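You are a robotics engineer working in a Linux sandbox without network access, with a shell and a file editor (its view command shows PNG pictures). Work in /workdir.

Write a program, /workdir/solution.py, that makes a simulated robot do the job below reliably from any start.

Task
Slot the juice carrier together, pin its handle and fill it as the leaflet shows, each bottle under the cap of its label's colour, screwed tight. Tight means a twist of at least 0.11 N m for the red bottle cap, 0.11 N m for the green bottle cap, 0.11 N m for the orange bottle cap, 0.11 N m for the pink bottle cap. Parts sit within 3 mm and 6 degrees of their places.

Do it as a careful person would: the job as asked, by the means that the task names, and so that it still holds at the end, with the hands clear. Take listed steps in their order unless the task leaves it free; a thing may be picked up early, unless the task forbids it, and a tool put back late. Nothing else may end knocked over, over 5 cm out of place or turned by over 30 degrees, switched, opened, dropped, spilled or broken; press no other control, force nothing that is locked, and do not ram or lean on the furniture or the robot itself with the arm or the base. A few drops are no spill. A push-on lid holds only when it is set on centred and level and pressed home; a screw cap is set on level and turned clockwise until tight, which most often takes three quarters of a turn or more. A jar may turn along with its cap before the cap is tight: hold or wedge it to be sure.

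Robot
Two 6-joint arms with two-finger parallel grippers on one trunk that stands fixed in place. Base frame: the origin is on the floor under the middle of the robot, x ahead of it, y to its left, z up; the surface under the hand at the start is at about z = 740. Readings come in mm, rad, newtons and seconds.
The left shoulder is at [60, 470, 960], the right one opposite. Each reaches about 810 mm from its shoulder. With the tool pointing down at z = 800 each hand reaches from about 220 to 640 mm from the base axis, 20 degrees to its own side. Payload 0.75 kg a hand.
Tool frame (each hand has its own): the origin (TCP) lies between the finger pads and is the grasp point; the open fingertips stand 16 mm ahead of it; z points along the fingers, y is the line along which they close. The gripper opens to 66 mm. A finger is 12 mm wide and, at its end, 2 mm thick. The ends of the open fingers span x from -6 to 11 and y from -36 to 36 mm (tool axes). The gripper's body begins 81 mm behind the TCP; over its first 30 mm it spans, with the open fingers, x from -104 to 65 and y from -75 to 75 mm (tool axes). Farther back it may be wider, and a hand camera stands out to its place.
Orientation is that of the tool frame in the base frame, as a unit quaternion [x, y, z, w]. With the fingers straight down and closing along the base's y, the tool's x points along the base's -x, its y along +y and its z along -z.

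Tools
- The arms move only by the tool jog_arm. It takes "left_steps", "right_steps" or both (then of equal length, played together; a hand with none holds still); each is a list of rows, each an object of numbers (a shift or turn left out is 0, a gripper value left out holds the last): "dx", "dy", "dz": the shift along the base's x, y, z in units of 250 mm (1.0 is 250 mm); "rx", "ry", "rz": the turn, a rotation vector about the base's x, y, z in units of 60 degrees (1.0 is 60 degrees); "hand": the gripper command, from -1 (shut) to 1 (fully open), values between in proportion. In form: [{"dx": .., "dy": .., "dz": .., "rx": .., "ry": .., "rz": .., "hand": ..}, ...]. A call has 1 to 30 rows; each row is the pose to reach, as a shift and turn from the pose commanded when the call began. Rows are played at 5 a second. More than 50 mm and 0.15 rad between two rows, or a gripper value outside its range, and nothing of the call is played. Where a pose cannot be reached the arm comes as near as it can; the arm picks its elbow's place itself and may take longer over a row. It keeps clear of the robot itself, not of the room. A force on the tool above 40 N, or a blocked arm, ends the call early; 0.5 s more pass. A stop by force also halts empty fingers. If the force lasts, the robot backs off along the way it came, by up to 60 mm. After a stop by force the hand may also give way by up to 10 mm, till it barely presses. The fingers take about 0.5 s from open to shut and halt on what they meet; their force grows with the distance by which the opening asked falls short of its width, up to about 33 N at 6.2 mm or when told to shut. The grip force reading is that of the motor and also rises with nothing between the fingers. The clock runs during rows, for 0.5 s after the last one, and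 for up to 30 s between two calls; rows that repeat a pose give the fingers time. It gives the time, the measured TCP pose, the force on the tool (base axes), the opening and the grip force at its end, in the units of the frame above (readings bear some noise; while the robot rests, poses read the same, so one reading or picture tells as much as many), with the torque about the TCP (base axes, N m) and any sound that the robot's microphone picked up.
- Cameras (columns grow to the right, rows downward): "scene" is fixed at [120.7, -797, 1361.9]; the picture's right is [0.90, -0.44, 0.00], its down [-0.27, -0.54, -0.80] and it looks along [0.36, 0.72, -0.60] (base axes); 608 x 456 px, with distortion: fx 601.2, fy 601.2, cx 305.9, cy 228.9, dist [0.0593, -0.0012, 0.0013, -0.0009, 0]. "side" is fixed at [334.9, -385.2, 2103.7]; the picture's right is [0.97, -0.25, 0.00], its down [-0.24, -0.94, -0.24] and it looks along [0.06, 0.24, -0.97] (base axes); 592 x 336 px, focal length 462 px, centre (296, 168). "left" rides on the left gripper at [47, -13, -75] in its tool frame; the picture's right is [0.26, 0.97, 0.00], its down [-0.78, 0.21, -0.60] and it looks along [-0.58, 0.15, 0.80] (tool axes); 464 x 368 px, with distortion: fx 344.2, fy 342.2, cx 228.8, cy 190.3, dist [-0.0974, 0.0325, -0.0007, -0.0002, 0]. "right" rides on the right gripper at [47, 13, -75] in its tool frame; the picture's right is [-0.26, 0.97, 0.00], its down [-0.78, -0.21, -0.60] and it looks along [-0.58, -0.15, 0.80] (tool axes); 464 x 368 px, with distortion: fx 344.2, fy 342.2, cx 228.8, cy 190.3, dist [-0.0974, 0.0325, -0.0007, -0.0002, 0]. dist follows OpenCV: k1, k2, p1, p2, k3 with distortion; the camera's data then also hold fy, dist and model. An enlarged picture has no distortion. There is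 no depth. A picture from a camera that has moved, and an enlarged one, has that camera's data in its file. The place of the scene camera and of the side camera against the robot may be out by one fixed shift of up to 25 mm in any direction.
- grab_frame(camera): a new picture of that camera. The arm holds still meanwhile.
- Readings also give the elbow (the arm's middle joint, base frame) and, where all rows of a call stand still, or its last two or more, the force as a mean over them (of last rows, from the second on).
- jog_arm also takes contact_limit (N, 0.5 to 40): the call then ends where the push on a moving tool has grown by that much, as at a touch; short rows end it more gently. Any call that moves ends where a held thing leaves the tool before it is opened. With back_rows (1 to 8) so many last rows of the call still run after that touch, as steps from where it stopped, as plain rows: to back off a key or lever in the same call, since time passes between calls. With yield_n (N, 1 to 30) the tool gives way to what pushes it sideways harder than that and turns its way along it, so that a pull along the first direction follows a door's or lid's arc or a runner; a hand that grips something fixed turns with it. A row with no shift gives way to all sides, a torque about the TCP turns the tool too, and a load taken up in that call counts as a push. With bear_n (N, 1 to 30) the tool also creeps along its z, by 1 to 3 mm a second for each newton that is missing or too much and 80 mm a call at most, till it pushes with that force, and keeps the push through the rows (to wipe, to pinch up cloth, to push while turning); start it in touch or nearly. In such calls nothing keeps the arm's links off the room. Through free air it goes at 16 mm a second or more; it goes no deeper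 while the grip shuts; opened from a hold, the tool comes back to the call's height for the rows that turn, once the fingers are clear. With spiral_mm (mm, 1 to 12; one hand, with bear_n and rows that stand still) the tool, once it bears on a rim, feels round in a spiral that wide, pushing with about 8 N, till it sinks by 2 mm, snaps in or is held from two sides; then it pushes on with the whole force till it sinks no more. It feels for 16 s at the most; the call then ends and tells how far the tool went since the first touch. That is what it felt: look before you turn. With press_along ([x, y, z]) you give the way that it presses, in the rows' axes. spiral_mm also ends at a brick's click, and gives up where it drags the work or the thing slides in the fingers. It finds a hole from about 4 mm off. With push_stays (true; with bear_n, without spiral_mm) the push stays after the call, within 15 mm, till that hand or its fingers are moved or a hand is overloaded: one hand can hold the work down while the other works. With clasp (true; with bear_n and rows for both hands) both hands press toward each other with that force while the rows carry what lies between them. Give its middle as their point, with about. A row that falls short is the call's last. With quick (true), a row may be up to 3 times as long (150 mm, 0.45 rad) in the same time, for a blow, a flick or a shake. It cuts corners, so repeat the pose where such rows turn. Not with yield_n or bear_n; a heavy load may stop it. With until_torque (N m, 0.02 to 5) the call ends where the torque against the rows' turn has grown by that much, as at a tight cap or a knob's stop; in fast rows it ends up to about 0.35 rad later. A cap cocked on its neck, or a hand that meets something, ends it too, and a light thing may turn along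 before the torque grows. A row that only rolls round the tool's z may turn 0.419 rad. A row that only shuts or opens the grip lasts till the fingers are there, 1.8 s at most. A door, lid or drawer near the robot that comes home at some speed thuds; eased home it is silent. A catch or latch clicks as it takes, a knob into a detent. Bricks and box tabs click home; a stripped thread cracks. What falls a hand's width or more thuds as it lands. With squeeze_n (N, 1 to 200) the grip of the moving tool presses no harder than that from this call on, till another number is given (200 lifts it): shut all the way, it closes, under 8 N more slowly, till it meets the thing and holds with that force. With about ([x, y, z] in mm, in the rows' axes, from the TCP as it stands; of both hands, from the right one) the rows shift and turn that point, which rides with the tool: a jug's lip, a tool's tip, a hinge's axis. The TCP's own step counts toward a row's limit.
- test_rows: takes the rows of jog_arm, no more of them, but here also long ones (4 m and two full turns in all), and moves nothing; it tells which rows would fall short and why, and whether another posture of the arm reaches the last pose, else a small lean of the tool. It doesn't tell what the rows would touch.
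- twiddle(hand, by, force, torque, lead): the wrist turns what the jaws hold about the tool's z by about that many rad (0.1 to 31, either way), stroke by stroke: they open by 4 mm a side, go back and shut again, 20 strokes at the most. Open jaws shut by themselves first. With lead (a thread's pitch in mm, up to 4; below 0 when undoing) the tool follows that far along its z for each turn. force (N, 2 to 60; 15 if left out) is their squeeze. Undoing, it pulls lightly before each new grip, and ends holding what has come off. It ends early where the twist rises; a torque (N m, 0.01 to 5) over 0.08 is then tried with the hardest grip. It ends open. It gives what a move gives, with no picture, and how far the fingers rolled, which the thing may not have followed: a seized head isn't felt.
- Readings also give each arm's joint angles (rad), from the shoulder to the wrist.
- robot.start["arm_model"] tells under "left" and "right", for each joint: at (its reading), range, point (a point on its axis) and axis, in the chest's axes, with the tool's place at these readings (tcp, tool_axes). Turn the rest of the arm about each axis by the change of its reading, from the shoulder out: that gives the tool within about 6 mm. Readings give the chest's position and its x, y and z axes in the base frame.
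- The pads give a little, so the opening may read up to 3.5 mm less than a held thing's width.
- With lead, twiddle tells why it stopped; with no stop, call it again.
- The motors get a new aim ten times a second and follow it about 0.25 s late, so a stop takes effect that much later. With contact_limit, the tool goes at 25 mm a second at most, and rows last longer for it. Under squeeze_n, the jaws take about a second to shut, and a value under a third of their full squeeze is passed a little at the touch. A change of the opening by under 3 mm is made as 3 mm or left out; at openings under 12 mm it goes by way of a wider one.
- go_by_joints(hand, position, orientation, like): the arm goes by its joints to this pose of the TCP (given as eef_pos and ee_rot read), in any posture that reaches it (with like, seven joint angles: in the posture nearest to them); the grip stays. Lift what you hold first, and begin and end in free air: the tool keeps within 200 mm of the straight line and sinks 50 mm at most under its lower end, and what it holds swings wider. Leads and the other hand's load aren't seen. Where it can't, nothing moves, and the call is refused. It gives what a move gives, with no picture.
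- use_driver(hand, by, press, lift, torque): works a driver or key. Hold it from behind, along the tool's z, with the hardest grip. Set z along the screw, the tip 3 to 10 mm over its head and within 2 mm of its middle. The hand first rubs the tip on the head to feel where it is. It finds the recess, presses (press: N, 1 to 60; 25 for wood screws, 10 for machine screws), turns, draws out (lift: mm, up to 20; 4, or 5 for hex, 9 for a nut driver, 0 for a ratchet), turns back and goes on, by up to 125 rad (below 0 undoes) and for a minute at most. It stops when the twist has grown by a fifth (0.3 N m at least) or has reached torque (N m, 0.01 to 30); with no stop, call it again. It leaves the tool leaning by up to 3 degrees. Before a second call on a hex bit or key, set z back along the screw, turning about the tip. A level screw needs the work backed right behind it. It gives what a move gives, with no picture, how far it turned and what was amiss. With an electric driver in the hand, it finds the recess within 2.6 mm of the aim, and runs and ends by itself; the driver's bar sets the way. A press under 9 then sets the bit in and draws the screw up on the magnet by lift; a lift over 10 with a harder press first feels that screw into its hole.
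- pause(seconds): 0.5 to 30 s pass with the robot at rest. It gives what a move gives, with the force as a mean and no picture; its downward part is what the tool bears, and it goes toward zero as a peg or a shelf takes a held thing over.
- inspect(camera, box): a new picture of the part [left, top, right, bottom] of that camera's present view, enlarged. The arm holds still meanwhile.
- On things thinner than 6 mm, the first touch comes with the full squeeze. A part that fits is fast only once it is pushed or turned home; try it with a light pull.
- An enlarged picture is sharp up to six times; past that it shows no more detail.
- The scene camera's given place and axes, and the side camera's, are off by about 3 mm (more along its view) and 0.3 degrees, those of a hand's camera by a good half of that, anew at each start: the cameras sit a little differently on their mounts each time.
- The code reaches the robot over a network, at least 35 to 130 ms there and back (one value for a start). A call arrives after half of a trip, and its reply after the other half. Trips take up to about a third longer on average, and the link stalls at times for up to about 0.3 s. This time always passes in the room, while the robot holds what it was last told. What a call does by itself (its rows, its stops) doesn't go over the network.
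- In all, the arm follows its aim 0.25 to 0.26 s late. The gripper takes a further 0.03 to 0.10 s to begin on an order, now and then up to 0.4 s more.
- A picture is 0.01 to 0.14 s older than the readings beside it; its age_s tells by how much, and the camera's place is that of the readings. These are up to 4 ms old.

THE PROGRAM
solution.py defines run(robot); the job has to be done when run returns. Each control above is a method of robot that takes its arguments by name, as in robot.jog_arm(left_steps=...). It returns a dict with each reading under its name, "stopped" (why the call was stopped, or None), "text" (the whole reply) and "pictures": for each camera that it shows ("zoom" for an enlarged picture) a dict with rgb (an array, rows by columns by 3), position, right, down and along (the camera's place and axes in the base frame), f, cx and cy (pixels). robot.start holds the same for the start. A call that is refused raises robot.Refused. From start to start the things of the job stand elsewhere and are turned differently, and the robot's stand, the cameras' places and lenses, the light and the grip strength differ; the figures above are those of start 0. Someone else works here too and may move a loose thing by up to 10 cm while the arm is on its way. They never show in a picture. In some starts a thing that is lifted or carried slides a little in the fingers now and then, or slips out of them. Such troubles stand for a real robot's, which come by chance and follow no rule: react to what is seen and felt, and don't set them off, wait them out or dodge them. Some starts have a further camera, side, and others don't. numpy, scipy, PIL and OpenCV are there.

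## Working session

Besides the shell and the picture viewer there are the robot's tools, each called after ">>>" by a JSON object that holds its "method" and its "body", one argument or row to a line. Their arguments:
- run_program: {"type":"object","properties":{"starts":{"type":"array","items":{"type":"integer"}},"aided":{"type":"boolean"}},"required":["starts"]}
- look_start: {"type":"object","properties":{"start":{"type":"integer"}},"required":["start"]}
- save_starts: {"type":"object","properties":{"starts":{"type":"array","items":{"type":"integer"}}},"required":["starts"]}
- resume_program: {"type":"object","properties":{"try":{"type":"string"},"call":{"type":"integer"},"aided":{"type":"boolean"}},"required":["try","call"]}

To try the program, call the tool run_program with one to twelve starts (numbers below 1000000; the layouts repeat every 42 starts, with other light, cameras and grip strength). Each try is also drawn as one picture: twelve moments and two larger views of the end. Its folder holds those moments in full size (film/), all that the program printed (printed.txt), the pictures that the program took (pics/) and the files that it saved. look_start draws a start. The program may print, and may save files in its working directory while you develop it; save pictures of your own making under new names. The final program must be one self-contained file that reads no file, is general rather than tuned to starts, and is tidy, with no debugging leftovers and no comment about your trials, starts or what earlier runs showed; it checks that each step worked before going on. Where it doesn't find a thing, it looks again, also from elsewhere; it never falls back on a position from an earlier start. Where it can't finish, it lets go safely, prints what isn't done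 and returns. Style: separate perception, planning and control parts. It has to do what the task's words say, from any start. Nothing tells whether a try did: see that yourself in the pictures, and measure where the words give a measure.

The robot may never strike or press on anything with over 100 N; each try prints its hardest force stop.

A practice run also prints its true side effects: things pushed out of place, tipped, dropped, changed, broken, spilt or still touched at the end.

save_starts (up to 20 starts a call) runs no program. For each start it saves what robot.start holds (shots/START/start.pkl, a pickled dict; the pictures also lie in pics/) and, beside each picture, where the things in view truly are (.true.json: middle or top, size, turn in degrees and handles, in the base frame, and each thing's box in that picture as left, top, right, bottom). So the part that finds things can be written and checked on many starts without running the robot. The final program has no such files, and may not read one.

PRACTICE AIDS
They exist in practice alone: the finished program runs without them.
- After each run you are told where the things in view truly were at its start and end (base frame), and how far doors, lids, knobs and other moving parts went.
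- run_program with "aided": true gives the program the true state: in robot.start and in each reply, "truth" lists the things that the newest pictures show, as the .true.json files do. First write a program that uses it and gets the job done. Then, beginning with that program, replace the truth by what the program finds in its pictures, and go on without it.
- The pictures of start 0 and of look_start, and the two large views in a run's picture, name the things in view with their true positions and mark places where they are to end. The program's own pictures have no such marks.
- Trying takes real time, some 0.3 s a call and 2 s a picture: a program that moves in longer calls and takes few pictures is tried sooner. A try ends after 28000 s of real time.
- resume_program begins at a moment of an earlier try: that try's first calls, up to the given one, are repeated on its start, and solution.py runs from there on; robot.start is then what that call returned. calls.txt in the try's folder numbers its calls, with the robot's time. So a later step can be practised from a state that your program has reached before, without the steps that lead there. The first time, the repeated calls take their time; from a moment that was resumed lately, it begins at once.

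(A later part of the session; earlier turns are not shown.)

```bash
cd /workdir && ls && wc -l src/*.py exp/*.py && cat src/a_geometry.py
```

```text
cal12.pkl
dbg.py
exp
lay.py
ld.py
mont.py
out.sh
pics
runs
shots
solution.py
src
start0
t1.pkl
t1.py
t2.pkl
t2.py
t3.py
t4.py
t5.py
t6.py
t7.py
v
  179 src/a_geometry.py
  250 src/b_models.py
  284 src/c_vision.py
   68 exp/arm.py
   60 exp/base.py
   48 exp/c1.py
   24 exp/e1.py
   21 exp/e2.py
   16 exp/e3.py
   14 exp/e4.py
   29 exp/e5.py
   20 exp/e6.py
   99 exp/vis.py
 1112 total
"""Builds the juice carrier, pins its handle, fills it and screws the caps on.

Parts of this file: geometry, models, perception, planning, control, the job.
Lengths are in mm, angles in rad, forces in N.  A pose is a 4 x 4 matrix.
"""
import itertools

import cv2
import numpy as np
from scipy.spatial import ConvexHull
from scipy.spatial.transform import Rotation

# ======================================================================== geometry

X, Y, Z = np.eye(3)
DEG = np.pi / 180
TABLE = 740.0
SIDES = {'left': -1, 'right': 1}
OTHER = {'left': 'right', 'right': 'left'}


def unit(v):
    return v / (np.linalg.norm(v, axis=-1, keepdims=True) + 1e-12)


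def wrap(angle, period=2 * np.pi):
    return (angle + period / 2) % period - period / 2


def rot(v):
    """Rotation matrix of a rotation vector."""
    return cv2.Rodrigues(np.asarray(v, float))[0]


def rotvec(R):
    return Rotation.from_matrix(R).as_rotvec()


def pose(R, p):
    T = np.eye(4)
    T[:3, :3], T[:3, 3] = R, p
    return T


def shift(*p):
    return pose(np.eye(3), np.ravel(p))


def spin(v):
    return pose(rot(v), 0)


def flat(x, y, yaw=0.0, z=TABLE):
    return pose(rot(Z * yaw), [x, y, z])


def inv(T):
    return pose(T[:3, :3].T, -T[:3, :3].T @ T[:3, 3])


def apply(T, points):
    return np.asarray(points) @ T[:3, :3].T + T[:3, 3]


def twist(x):
    return pose(rot(x[3:]), x[:3])


def untwist(T):
    return np.r_[T[:3, 3], rotvec(T[:3, :3])]


def yaw_of(T):
    return np.arctan2(T[1, 0], T[0, 0])


def lean_of(T):
    return np.arccos(np.clip(T[2, 2], -1, 1))


def gap(A, B):
    return np.linalg.norm(A[:3, 3] - B[:3, 3])


def between(A, B, t):
    R = rot(t * rotvec(B[:3, :3] @ A[:3, :3].T)) @ A[:3, :3]
    return pose(R, A[:3, 3] + t * (B[:3, 3] - A[:3, 3]))


DOWN = spin(Y * np.pi)


def pointing(azimuth, tilt, roll=0.0):
    """Tool turned from straight down so that it points out towards an azimuth."""
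    return spin(Z * azimuth) @ spin(-Y * tilt) @ DOWN @ spin(Z * roll)


class Chain:
    """Kinematics and weight of one arm."""

    UPPER = np.array([59.55, 0, 300])
    FORE = 300.0
    HAND = 199.8
    REACH = np.linalg.norm(UPPER) + FORE
    LOW = np.array([-3.054, -1.815, 0.035, -3.054, -1.833, -3.054])
    HIGH = np.array([3.054, 1.222, 3.107, 3.054, 2.199, 3.054])

    def __init__(self, side):
        self.sign = s = SIDES[side]
        self.shoulder = np.array([60.0, -470.0 * s, 960.0])
        along = unit(np.array([-.5762, -.1531 * s, .8028]))
        down = unit(np.cross(along, [-.2564 * s, .9666, 0]))
        self.mount = pose(np.c_[np.cross(down, along), down, along], [47, 12.6 * s, -76.55])

    def links(self, q):
        """Points on the joint axes, the axes, and the tool's pose."""
        s = self.sign
        waist = rot(Z * s * q[0])
        elbow = self.shoulder + waist @ rot(Y * q[1]) @ self.UPPER
        fore = waist @ rot(Y * (q[1] + q[2]))
        wrist = elbow + fore[:, 2] * self.FORE
        rolled = fore @ rot(Z * s * q[3])
        R = rolled @ rot(Y * q[4]) @ rot(Z * s * q[5])
        points = np.array([self.shoulder, self.shoulder, elbow, wrist, wrist, wrist])
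        axes = np.array([s * Z, waist[:, 1], waist[:, 1], s * fore[:, 2], rolled[:, 1], s * R[:, 2]])
        return points, axes, pose(R, wrist + R[:, 2] * self.HAND)

    def tool(self, q):
        return self.links(q)[2]

    def jacobian(self, q):
        points, axes, T = self.links(q)
        return np.c_[np.cross(axes, T[:3, 3] - points), axes].T

    def weight(self, q):
        """Joint torques (N m) from the arm's own weight."""
        points, axes, T = self.links(q)
        shoulder, elbow, wrist = points[1:4]
        masses = [(1, .79, .3 * shoulder + .7 * elbow), (2, .32, .65 * elbow + .35 * wrist),
                  (3, .41, .15 * elbow + .85 * wrist), (4, .115, wrist + T[:3, 2] * 40),
                  (5, .7, wrist + T[:3, 2] * 110 - T[:3, 0] * 10)]
        levers = np.cross(axes, Z)
        return sum((np.arange(6) <= last) * mass * 9.81e-3 * ((centre - points) * levers).sum(1)
                   for last, mass, centre in masses)

    def solve(self, T, spare=2.0, margin=0.03):
        """Joint angles for a tool pose, or None where it is out of reach."""
        s, a, b = self.sign, self.REACH - self.FORE, self.FORE
        w = T[:3, 3] - T[:3, 2] * self.HAND - self.shoulder
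        d = np.linalg.norm(w)
        if not 150 < d < self.REACH - spare:
            return None
        azimuth, slope = np.arctan2(w[1], w[0]), np.arctan2(np.hypot(w[0], w[1]), w[2])
        upper = slope - np.arccos((a * a + d * d - b * b) / (2 * a * d))
        upper -= np.arctan2(self.UPPER[0], self.UPPER[2])
        fore = slope + np.arccos((b * b + d * d - a * a) / (2 * b * d))
        M = (rot(Z * azimuth) @ rot(Y * fore)).T @ T[:3, :3]
        q = np.array([s * azimuth, upper, fore - upper, s * np.arctan2(M[1, 2], M[0, 2]),
                      np.arccos(np.clip(M[2, 2], -1, 1)), s * np.arctan2(M[2, 1], -M[2, 0])])
        return q if np.all((q > self.LOW + margin) & (q < self.HIGH - margin)) else None

    def joints_read(self, reply, side):
        """Joint angles from a reply, sharpened by its finer reading of the tool's pose."""
        q = np.array(reply[side + '_joint angles'])[[0, 1, 3, 4, 5, 6]]
        T = self.tool(q)
        R = Rotation.from_quat(reply[side + '_ee_rot']).as_matrix()
        miss = np.r_[reply[side + '_eef_pos'] - T[:3, 3], rotvec(R @ T[:3, :3].T)]
        trust = 1 / np.repeat([.12, .0015], 3)
        J = self.jacobian(q) * trust[:, None]
        return q + np.linalg.solve(J.T @ J + np.eye(6) / .00065 ** 2, J.T @ (miss * trust))

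    def looking_at(self, target, azimuth, tilt, distance, roll=0.0):
        """Tool pose that brings a point into the part of the picture above the fingers."""
        T = pointing(azimuth, tilt, roll)
        sight = self.mount[:3, :3] @ unit(np.array([0, -.26, 1]))
        return shift(target - T[:3, :3] @ (self.mount[:3, 3] + distance * sight)) @ T


CHAINS = {side: Chain(side) for side in SIDES}
```

```bash
cd /workdir && cat src/b_models.py && cat src/c_vision.py
```

```text
from a_geometry import *
# ======================================================================== models


class Hull:
    """A convex solid: its corners, its planes and points along its edges."""

    def __init__(self, corners, planes, points):
        self.corners, self.planes, self.points = corners, planes, points
        self.centre = (corners.min(0) + corners.max(0)) / 2
        self.radius = np.linalg.norm(corners - self.centre, axis=1).max()

    @staticmethod
    def round(corners, step=3.5):
        corners = np.array(corners, float)
        hull = ConvexHull(corners)
        planes = np.unique(hull.equations.round(5), axis=0)
        points = [corners[hull.vertices]]
        for i, (face, beside) in enumerate(zip(hull.simplices, hull.neighbors)):
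            for k, j in enumerate(beside):
                if j > i and hull.equations[i, :3] @ hull.equations[j, :3] < .99:
                    a, b = corners[np.delete(face, k)]
                    points.append(np.linspace(a, b, int(np.linalg.norm(b - a) / step) + 2)[1:-1])
        return Hull(corners[hull.vertices], planes, np.vstack(points))

    def moved(self, T):
        normals = self.planes[:, :3] @ T[:3, :3].T
        planes = np.c_[normals, self.planes[:, 3] - normals @ T[:3, 3]]
        return Hull(apply(T, self.corners), planes, apply(T, self.points))

    def grown(self, by):
        hull = Hull(self.corners, self.planes - [0, 0, 0, by], self.points)
        hull.radius += 2 * by
        return hull

    def distance(self, points):
        """Lower bound of the distance of points from the solid, negative inside."""
        return (points @ self.planes[:, :3].T + self.planes[:, 3]).max(-1)


def block(xs, ys, zs, step=3.5):
    return Hull.round(list(itertools.product(xs, ys, zs)), step)


def ring(radius, z, count=12):
    angle = np.arange(count) * 2 * np.pi / count
    return np.c_[radius * np.cos(angle), radius * np.sin(angle), np.full(count, z)]


def turned(profile, step=3.5):
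    return Hull.round(np.vstack([ring(r, z) for r, z in profile]), step)


def rod(a, b, radius):
    along = unit(b - a)
    side = unit(np.cross(along, X if abs(along[0]) < .9 else Y))
    T = pose(np.c_[side, np.cross(along, side), along], a)
    ends = np.vstack([ring(radius, z, 6) for z in (0, np.linalg.norm(b - a))])
    return Hull.round(apply(T, ends), 20)


def edge(a, b, face, other=None, weight=1.0, step=3.0):
    """Marks along an edge: point, direction, normals of the two faces, weight."""
    a, b = np.array(a, float), np.array(b, float)
    length = np.linalg.norm(b - a)
    margin = min(1.0, length / 3)
    count = max(1, round((length - 2 * margin) / step))
    along = (np.arange(count) + .5) / count * (length - 2 * margin) + margin
    rest = np.r_[unit(b - a), face, face if other is None else other, weight]
    return np.c_[a + along[:, None] * unit(b - a), np.tile(rest, (count, 1))]


def box_edges(xs, ys, zs, step=3.0, weight=1.0):
    spans, marks = (xs, ys, zs), []
    for axis, i, j in itertools.product(range(3), (0, 1), (0, 1)):
        u, v = (axis + 1) % 3, (axis + 2) % 3
        ends = np.zeros((2, 3))
        ends[:, axis], ends[:, u], ends[:, v] = spans[axis], spans[u][i], spans[v][j]
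        marks.append(edge(*ends, np.eye(3)[u] * (2 * i - 1), np.eye(3)[v] * (2 * j - 1), weight, step))
    return marks


def moved_marks(marks, T):
    turned_vectors = (marks[:, 3:12].reshape(-1, 3) @ T[:3, :3].T).reshape(-1, 9)
    return np.c_[apply(T, marks[:, :3]), turned_vectors, marks[:, 12]]


class Shape:
    """What a thing looks like (marks on its edges) and what room it takes (hulls).

    The outline of a round part depends on where it is seen from, so such parts
    are kept as lathes: a pose and a profile of (radius, height) about its z.
    """

    def __init__(self, marks, hulls, lathes=()):
        self.fixed = np.vstack([np.zeros((0, 13))] + list(marks))
        self.hulls, self.lathes = list(hulls), list(lathes)
        self.corners = np.vstack([h.corners for h in self.hulls])

    def plus(self, other, T):
        return Shape([self.fixed, moved_marks(other.fixed, T)],
                     self.hulls + [h.moved(T) for h in other.hulls],
                     self.lathes + [(T @ L, profile) for L, profile in other.lathes])

    def marks(self, eye):
        marks = [self.fixed]
        for T, profile in self.lathes:
            e = apply(inv(T), eye)
            for (r0, z0), (r1, z1) in zip(profile, profile[1:]):
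                out, up = unit(np.array([z1 - z0, r0 - r1], float))
                cosine = (out * r0 - up * (e[2] - z0)) / (out * np.hypot(e[0], e[1]) + 1e-9)
                if abs(cosine) < 1 and z1 - z0 > 3:
                    for angle in np.arctan2(e[1], e[0]) + np.array([-1, 1]) * np.arccos(cosine):
                        radial = np.array([np.cos(angle), np.sin(angle), 0])
                        a, b = radial * r0 + Z * z0, radial * r1 + Z * z1
                        marks.append(moved_marks(edge(a, b, unit(e - a), step=2), T))
        return np.vstack(marks)


def rim(radius, z, below, above, weight=1.0):
    """Marks round a circle; its two faces are given as (outward, upward) normals."""
    radial = ring(1, 0, int(radius * 2.5))
    return np.c_[radial * radius + Z * z, np.cross(Z, radial), radial * below[0] + Z * below[1],
                 radial * above[0] + Z * above[1], np.full(len(radial), weight)]


DECK = 16.0             # top of the carrier's floor
PITCH = 52.0            # between slots, and between notches
WALL = 50.0             # height of the cross and side boards
HANDLE_TOP = 138.0
FORK_X, FORK_Y, FORK_TOP = 84.0, 11.4, 44.0
PIN_Z = 30.2
BOTTLE_TOP = 95.5
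CAP_TOP = 15.0


def floor_shape():
    marks, hulls = [], [block((-102, 102), (-68, 68), (0, DECK))]
    for s in (-1, 1):
        marks += [edge([-94, s * 68, DECK], [94, s * 68, DECK], Z, s * Y),
                  edge([s * 102, -60, DECK], [s * 102, 60, DECK], Z, s * X)]
        for x in (-PITCH, 0, PITCH):
            marks += [edge([x + s * 3.2, -33, DECK - 1], [x + s * 3.2, 33, DECK - 1], unit(Z - s * X)),
                      edge([x - 2.5, s * 35.25, DECK - 1], [x + 2.5, s * 35.25, DECK - 1], unit(Z - s * Y),
                           step=1.5)]
        for t in (-1, 1):
            xs, ys = sorted([s * 73, s * 95]), sorted([t * 3.35, t * FORK_Y])
            hulls.append(block(xs, ys, (DECK, FORK_TOP)))
            for (x, i), (y, j) in itertools.product(zip(xs, (-1, 1)), zip(ys, (-1, 1))):
                marks.append(edge([x, y, DECK], [x, y, FORK_TOP - 2], i * X, j * Y))
            x, y = s * FORK_X, t * FORK_Y
            marks += [edge([x - 9, y, FORK_TOP], [x + 9, y, FORK_TOP], Z, t * Y),
                      edge([x - 9, y, DECK], [x + 9, y, DECK], t * Y)]
            for k in (-3.25, 3.25):
                marks += [edge([x - 3, y, PIN_Z + k], [x + 3, y, PIN_Z + k], t * Y, step=1),
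                          edge([x + k, y, PIN_Z - 3], [x + k, y, PIN_Z + 3], t * Y, step=1)]
    hulls[0] = block((-102, 102), (-68, 68), (0, DECK - 1))
    return Shape(marks, hulls)


def board_shape(outlines, solids):
    """A 6 mm board in its x-z plane; outlines run with the wood on their left."""
    marks = []
    for outline in outlines:
        corners = [np.array([x, 0.0, z]) for x, z in outline]
        normals = [np.cross(Y, unit(b - a)) for a, b in zip(corners, corners[1:] + corners[:1])]
        for k, (a, b) in enumerate(zip(corners, corners[1:] + corners[:1])):
            marks += [edge(a + 3 * s * Y, b + 3 * s * Y, s * Y, normals[k]) for s in (-1, 1)]
            if normals[k] @ normals[k - 1] < .7:
                marks.append(edge(a - 3 * Y, a + 3 * Y, normals[k - 1], normals[k], step=1.5))
    return Shape(marks, [Hull.round([(x, y, z) for x, z in solid for y in (-3, 3)]) for solid in solids])


def notches(z, way):
    """Outline of the three notches in the edge at height z, cut upward (1) or downward (-1)."""
    cut = [(-5.25, 0), (-3.25, 4), (-3.25, 25), (3.25, 25), (3.25, 4), (5.25, 0)]
    return [(way * (centre + x), z + way * depth) for centre in (-PITCH, 0, PITCH) for x, depth in cut]


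def rectangle(half, low, high):
    return [(-half, low), (half, low), (half, high), (-half, high)]


def cross_shape():
    outline = [(-63, 0), (-35, 0), (-35, -8), (35, -8), (35, 0), (63, 0), (63, WALL - 4), (61, WALL)]
    outline += notches(WALL, -1) + [(-61, WALL), (-63, WALL - 4)]
    return board_shape([outline], [rectangle(63, 0, WALL), rectangle(35, -8, 0)])


def side_shape():
    return board_shape([[(-63, 0)] + notches(0, 1) + [(63, 0), (63, WALL), (-63, WALL)]],
                       [rectangle(63, 0, WALL)])


def handle_shape():
    top = [(96, 0), (96, WALL), (38, HANDLE_TOP), (-38, HANDLE_TOP), (-96, WALL), (-96, 0)]
    window = rectangle(40, HANDLE_TOP - 38, HANDLE_TOP - 16)[::-1]
    return board_shape([notches(0, 1) + top, window], [top])


def pin_shape():
    """Origin in the middle of the head, shaft along y."""
    T = spin(-X * np.pi / 2)
    profile = [(3, 8), (3, 37)]
    return Shape(box_edges((-8, 8), (-8, 8), (-8, 8), 2),
                 [block((-8, 8), (-8, 8), (-8, 8)), turned(profile + [(2, 39)]).moved(T)], [(T, profile)])


def bottle_shape():
    body, neck = [(19, 0), (19, 66), (13, 80)], [(13, 80), (13, BOTTLE_TOP - 2)]
    marks = [rim(19, 1, (1, 0), (1, 0), .5), rim(13, 80, (1, 0), (1, 0)),
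             rim(11.5, BOTTLE_TOP, (.7, .7), (0, 1), .5)]
    return Shape(marks, [turned(body), turned(neck + [(11.5, BOTTLE_TOP)])],
                 [(np.eye(4), body), (np.eye(4), neck)])


def cap_shape():
    profile = [(15, 0), (15, CAP_TOP - 1)]
    return Shape([rim(15, 0, (1, 0), (1, 0)), rim(14.5, CAP_TOP - .5, (1, 0), (0, 1))],
                 [turned(profile + [(14, CAP_TOP)])], [(np.eye(4), profile)])


SHAPES = {'floor': floor_shape(), 'cross': cross_shape(), 'side': side_shape(), 'handle': handle_shape(),
          'pin': pin_shape(), 'bottle': bottle_shape(), 'cap': cap_shape()}

# Sections of a finger in the tool's frame: z, least and greatest x, inner and outer face.
FINGER_SECTIONS = [(16, -4, 8, 0, 2), (0, -9, 13, 0, 9.5), (-30, -19, 22, 4, 23), (-55, -27, 30, 7.5, 27),
                   (-74, -27, 30, 7.5, 27)]
FINGERS = [Hull.round([(x, s * y, z) for z, *rest in FINGER_SECTIONS for x in rest[:2] for y in rest[2:]])
           for s in (-1, 1)]
PALM = [block((-35, 24), (-76, 76), (-99, -74), 5), block((-115, -58), (-26, 26), (-137, -96), 6),
        block((-58, 24), (-28, 28), (-230, -99), 10), block((24, 66), (-36, 36), (-95, -68), 6)]


def fingers(width):
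    return [finger.moved(shift(0, s * width / 2, 0)) for s, finger in zip((-1, 1), FINGERS)]


class Thing:
    """A thing of the job, or an obstacle, with its pose as last seen."""

    def __init__(self, kind, T, colour=None, shape=None):
        self.kind, self.T, self.colour = kind, T, colour
        self.shape = shape or SHAPES[kind]

    def __repr__(self):
        return f'{self.colour} {self.kind}' if self.colour else self.kind

    def hulls(self):
        return [h.moved(self.T) for h in self.shape.hulls]
from b_models import *
# ======================================================================== perception: pictures


def spread(mm, degrees):
    """Expected error of a pose, per axis of a twist."""
    return np.r_[np.broadcast_to(mm, 3), np.broadcast_to(degrees, 3) * DEG]


def hidden(points, eye, hulls):
    """Which points have a solid between them and the eye."""
    out = np.zeros(len(points), bool)
    sights = eye - points
    lengths = np.linalg.norm(sights, axis=1)
    for hull in hulls:
        offset = hull.centre - points
        along = np.clip((offset * sights).sum(1) / lengths, 0, lengths)
        near = np.flatnonzero(~out & ((offset ** 2).sum(1) - along ** 2 < hull.radius ** 2))
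        if len(near):
            depth = -(points[near] @ hull.planes[:, :3].T + hull.planes[:, 3] + .2)
            rate = sights[near] @ hull.planes[:, :3].T
            t = depth / np.where(np.abs(rate) < 1e-9, 1e-9, rate)
            entering = rate <= -1e-9
            out[near] = np.where(entering, t, 0).max(1).clip(0) < np.where(entering, 1, t).min(1).clip(None, 1)
    return out


class View:
    """One picture, the pose of its camera, and the solids of the robot in front of it."""

    def __init__(self, picture, camera, joints=None):
        self.camera, self.joints = camera, joints
        self.rgb = np.ascontiguousarray(picture['rgb'][..., :3])
        self.size = np.array(self.rgb.shape[1::-1])
        self.f = np.array([picture['f'], picture.get('fy') or picture['f']])
        self.c = np.array([picture['cx'], picture['cy']]) - .5
        self.dist = np.zeros(5) if picture.get('dist') is None else np.array(picture['dist'], float)
        U, _, V = np.linalg.svd(np.c_[picture['right'], picture['down'], picture['along']])
        self.given = self.T = pose(U @ V, picture['position'])
        self.blockers = []
        self.doubt = spread(.3, .1)
        self.image = cv2.GaussianBlur(np.log(self.rgb.astype(np.float32) + 20), (0, 0), .6)
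        self._directions = self._colours = None

    def project(self, points):
        """Pixels of points given in the camera's frame."""
        u = points[..., :2] / np.maximum(points[..., 2:], 1e-3)
        k1, k2, p1, p2, k3 = self.dist
        x, y = u[..., :1].clip(-2, 2), u[..., 1:].clip(-2, 2)
        r = np.minimum(x * x + y * y, 1.5)
        skew = np.concatenate([2 * p1 * x * y + p2 * (r + 2 * x * x), p1 * (r + 2 * y * y) + 2 * p2 * x * y], -1)
        return (u * (1 + r * (k1 + r * (k2 + r * k3))) + skew) * self.f + self.c

    def pixels(self, points):
        return self.project(apply(inv(self.T), points))

    def inside(self, pixels, border=3):
        return ((pixels > border) & (pixels < self.size - 1 - border)).all(-1)

    def scale(self, point):
        """Pixels per mm at a point."""
        return self.f[0] / max(apply(inv(self.T), point)[2], 20)

    def sees(self, points, others=()):
        ok = self.inside(self.pixels(points))
        ok[ok] = ~hidden(points[ok], self.T[:3, 3], list(others) + self.blockers)
        return ok

    def marks(self, shape, T, others=()):
        """The marks of a shape, in its own frame, that the picture should show."""
        eye = apply(inv(T), self.T[:3, 3])
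        marks = shape.marks(eye)
        sight = unit(eye - marks[:, :3])
        marks = marks[np.maximum((sight * marks[:, 6:9]).sum(1), (sight * marks[:, 9:12]).sum(1)) > 0]
        marks = marks[~hidden(marks[:, :3], eye, shape.hulls)]
        return marks[self.sees(apply(T, marks[:, :3]), others)]

    def normals(self, marks, T):
        """Pixels of marks and the picture's directions across them; T leads into the camera's frame."""
        points = apply(T, marks[:, :3])
        pixels = self.project(points)
        along = unit(self.project(points + .1 * marks[:, 3:6] @ T[:3, :3].T) - pixels)
        return pixels, along[:, ::-1] * [-1, 1]

    def edges_near(self, pixels, normals, radius):
        """Offsets and trust of the four strongest edges across each mark."""
        t = np.arange(-radius - 1, radius + 1.01, .5)
        profile = 0
        for aside in (-1.5, 0, 1.5):
            grid = (pixels + aside * normals[:, ::-1] * [-1, 1])[:, None] + t[:, None] * normals[:, None]
            profile = profile + cv2.remap(self.image, grid.astype(np.float32), None, cv2.INTER_LINEAR,
                                          borderMode=cv2.BORDER_REPLICATE) / 3
        change = profile[:, 2:] - profile[:, :-2]
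        grey = change.mean(2)
        g = np.sqrt(grey ** 2 + 4 * ((change - grey[..., None]) ** 2).mean(2))
        before, here, after = g[:, :-2], g[:, 1:-1], g[:, 2:]
        peak = (here > before) & (here >= after)
        offset = np.where(peak, t[2:-2] + .25 * (before - after) / np.minimum(before - 2 * here + after, -1e-9), 0)
        best = np.argsort(-here * peak, 1)[:, :4]
        strength = np.take_along_axis(here * peak, best, 1)
        trust = strength ** 2 / (strength ** 2 + .04 ** 2) * np.sqrt(strength / (strength[:, :1] + 1e-6))
        return np.take_along_axis(offset, best, 1), trust

    def blocked(self):
        """Mask of the pixels that the robot covers."""
        mask = np.zeros(self.rgb.shape[:2], np.uint8)
        for hull in self.blockers:
            points = apply(inv(self.T), hull.points)
            points = points[(points[:, 2] > 5) & (np.abs(points[:, :2]).max(1) < 4 * points[:, 2])]
            if len(points) > 2:
                outline = cv2.convexHull(self.project(points).clip(-9999, 9999).astype(np.int32))
                cv2.fillConvexPoly(mask, outline, 1)
        return cv2.dilate(mask, np.ones((11, 11))) > 0

    def directions(self, blur):
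        """For eight directions, how near each pixel is to an edge that faces that way."""
        if self._directions is None:
            gx, gy = (cv2.Sobel(self.image, cv2.CV_32F, dx, 1 - dx, scale=1 / 8) for dx in (1, 0))

            def product(a, b):
                return 4 * (a * b).mean(2) - 3 * a.mean(2) * b.mean(2)

            xx, yy, xy = product(gx, gx), product(gy, gy), product(gx, gy)
            cosine, sine = np.array([xx - yy, 2 * xy]) / (xx + yy + .03 ** 2)
            self._directions = [np.float32(np.maximum(cosine * np.cos(a) + sine * np.sin(a), 0) ** 2)
                                for a in np.arange(8) * np.pi / 4]
        blocked, kernel = self.blocked(), np.ones((2 * int(blur / 2) + 1,) * 2)
        maps = np.array([cv2.GaussianBlur(cv2.dilate(m, kernel), (0, 0), blur) for m in self._directions])
        maps -= maps[:, ~blocked].mean() if not blocked.all() else 0
        maps[:, blocked] = 0
        return maps


def sample(image, pixels, layer=None):
    """Values of a map at pixels, nought outside it."""
    height, width = image.shape[-2:]
    x, y = np.moveaxis(np.rint(pixels.clip(-1, 9999)).astype(int), -1, 0)
    inside = (x >= 0) & (y >= 0) & (x < width) & (y < height)
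    index = (y.clip(0, height - 1), x.clip(0, width - 1))
    return inside * image[index if layer is None else (layer,) + index]


def seek(views, shape, T, axes, others=()):
    """The pose whose edges the pictures bear out best; axes holds the values to try per twist axis."""
    offsets = np.array(list(itertools.product(*[np.atleast_1d(a) for a in axes])), float)
    turns = Rotation.from_rotvec(offsets[:, 3:]).as_matrix()
    step = max([np.diff(a).min() for a in axes[:3] if np.size(a) > 1] + [1.0])
    score = np.zeros(len(offsets))
    for view in views:
        marks = view.marks(shape, T, others)
        if len(marks) < 8:
            continue
        marks = marks[::len(marks) // 150 + 1]
        into = inv(view.T) @ T
        normals = view.normals(marks, into)[1]
        layers = np.rint(np.arctan2(normals[:, 1], normals[:, 0]) / (np.pi / 8)).astype(int) % 8
        maps = view.directions(np.clip(.5 * step * view.scale(T[:3, 3]), 1, 8))
        points = marks[:, :3] @ turns.transpose(0, 2, 1) + offsets[:, None, :3]
        score += sample(maps, view.project(apply(into, points)), layers) @ marks[:, 12]
    return T @ twist(offsets[score.argmax()])


def steps(reach, step):
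    count = int(np.ceil(reach / step))
    return np.arange(-count, count + 1) * step


class Fit:
    """One shape to be fitted: its pose, how far that may be out, and how well it then matches."""

    def __init__(self, shape, T, doubt, seen_by=None):
        self.shape, self.T, self.doubt, self.seen_by = shape, T, doubt, seen_by
        self.match, self.count, self.covariance = 0.0, 0, np.diag(doubt ** 2)


def align(views, fits, others=(), reach=3.0):
    """Moves shapes and cameras, each within its doubt, till the edges match; reach is in mm."""
    doubts = np.concatenate([item.doubt for item in fits + views])
    starts = [item.T for item in fits + views]
    x = np.zeros(len(doubts))
    for share in (1, .6, .35, .2, .1):
        solids = [[h.moved(fit.T) for h in fit.shape.hulls] for fit in fits]
        pairs = []
        for (i, fit), (j, view) in itertools.product(enumerate(fits), enumerate(views, len(fits))):
            if fit.seen_by is None or view in fit.seen_by:
                rest = [h for k, hulls in enumerate(solids) if k != i for h in hulls]
                marks = view.marks(fit.shape, fit.T, rest + list(others))
                if len(marks):
                    pixels, normals = view.normals(marks, inv(view.T) @ fit.T)
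                    scale = view.scale(apply(fit.T, marks[:, :3].mean(0)))
                    radius = np.ceil(np.clip(reach * share * scale, max(2, .5 * scale), 30))
                    pairs.append((i, j, marks, pixels, normals, radius, scale,
                                  *view.edges_near(pixels, normals, radius)))
        for _ in range(3):
            H, b = np.eye(len(x)), -x
            matched = np.zeros((len(fits), 2))
            for i, j, marks, pixels, normals, radius, scale, offsets, trust in pairs:
                fit, view = fits[i], views[j - len(fits)]
                T = inv(view.T) @ fit.T
                points = apply(T, marks[:, :3])
                misses = offsets - ((view.project(points) - pixels) * normals).sum(1, keepdims=True)
                belief = trust * np.exp(-.5 * (misses / (radius / 3)) ** 2)
                belief /= belief.sum(1, keepdims=True) + .1
                weight = belief.sum(1)
                miss = (belief * misses).sum(1) / (weight + 1e-9)
                matched[i] += (weight > .5) @ marks[:, 12], marks[:, 12].sum()
                weight = weight * marks[:, 12] / (1.2 ** 2 + (.5 * scale) ** 2)
                g = normals * view.f
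                g = np.c_[g, -(g * points[:, :2]).sum(1) / points[:, 2]] / points[:, 2:]
                own = g @ T[:3, :3]
                index = np.r_[6 * i:6 * i + 6, 6 * j:6 * j + 6]
                J = np.c_[own, np.cross(marks[:, :3], own), -g, -np.cross(points, g)] * doubts[index]
                H[np.ix_(index, index)] += J.T @ (J * weight[:, None])
                b[index] += J.T @ (weight * miss)
            x = x + np.linalg.solve(H, b)
            for item, start, change in zip(fits + views, starts, (x * doubts).reshape(-1, 6)):
                item.T = start @ twist(change)
    covariance = np.linalg.inv(H) * np.outer(doubts, doubts)
    for i, fit in enumerate(fits):
        fit.count = matched[i, 1]
        fit.match = matched[i, 0] / max(fit.count, 10)
        fit.covariance = covariance[6 * i:6 * i + 6, 6 * i:6 * i + 6]
    for view, start in zip(views, starts[len(fits):]):
        view.T = start


class Calibration:
    """Offsets of the joints and true places of the cameras, found from sightings of the carrier."""

    DOUBT = {'arm': np.r_[.02, .007, .007, .045, .03, .045, spread(1.5, .2)], 'fixed': spread(15, .35)}

    def __init__(self):
        self.values = {camera: np.zeros(12) for camera in SIDES}
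        self.places, self.sightings = [], []

    def offsets(self, side):
        return self.values[side][:6]

    def camera_pose(self, view):
        values = self.values.setdefault(view.camera, np.zeros(6))
        if view.camera not in SIDES:
            return view.given @ twist(values)
        chain = CHAINS[view.camera]
        return chain.tool(view.joints + values[:6]) @ chain.mount @ twist(values[6:])

    def add(self, view, fit):
        """Notes a free fit of the carrier, which stands at the last of the places."""
        noise = spread(.35, .12) if view.camera in SIDES else spread(.2, .05)
        root = np.linalg.cholesky(np.linalg.inv(fit.covariance + np.diag(noise ** 2))).T
        self.sightings.append((view, len(self.places) - 1, inv(view.T) @ fit.T, root))

    def solve(self, rounds=4):
        """Robust least squares; returns how far each sighting is from agreeing, in sigmas."""
        cameras = list(self.values)
        starts = dict(zip(cameras, np.cumsum([0] + [len(self.values[c]) for c in cameras])))
        prior = np.concatenate([self.DOUBT['arm' if c in SIDES else 'fixed'] for c in cameras])
        size = len(prior) + 3 * len(self.places)
        for _ in range(rounds):
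            H, b, misses = np.eye(size) * 1e-5, np.zeros(size), []
            H[:len(prior), :len(prior)] += np.diag(prior ** -2)
            b[:len(prior)] = -np.concatenate([self.values[c] for c in cameras]) / prior ** 2
            for view, place, seen, root in self.sightings:
                C = self.camera_pose(view)
                P = flat(*self.places[place])
                points, axes = np.tile(C[:3, 3], (3, 1)), C[:3, :3].T
                motions = [np.c_[axes, 0 * axes], np.c_[np.cross(axes, P[:3, 3] - points), axes]]
                if view.camera in SIDES:
                    points, axes, _ = CHAINS[view.camera].links(view.joints + self.offsets(view.camera))
                    motions.insert(0, np.c_[np.cross(axes, P[:3, 3] - points), axes])
                motions = np.vstack(motions)
                J = np.zeros((size, 6))
                J[starts[view.camera]:][:len(motions)] = motions
                J[len(prior) + 3 * place:][:3] = -np.eye(6)[[0, 1, 5]]
                J = root @ (J.reshape(-1, 3) @ P[:3, :3]).reshape(size, 6).T
                miss = root @ untwist(inv(P) @ C @ seen)
                misses.append(np.linalg.norm(miss) / 6 ** .5)
                weight = 1 / (1 + (misses[-1] / 3) ** 2)
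                H += weight * J.T @ J
                b -= weight * J.T @ miss
            change = np.linalg.solve(H, b)
            for c in cameras:
                self.values[c] = self.values[c] + change[starts[c]:][:len(self.values[c])]
            self.places = list(self.places + change[len(prior):].reshape(-1, 3))
        return misses
```

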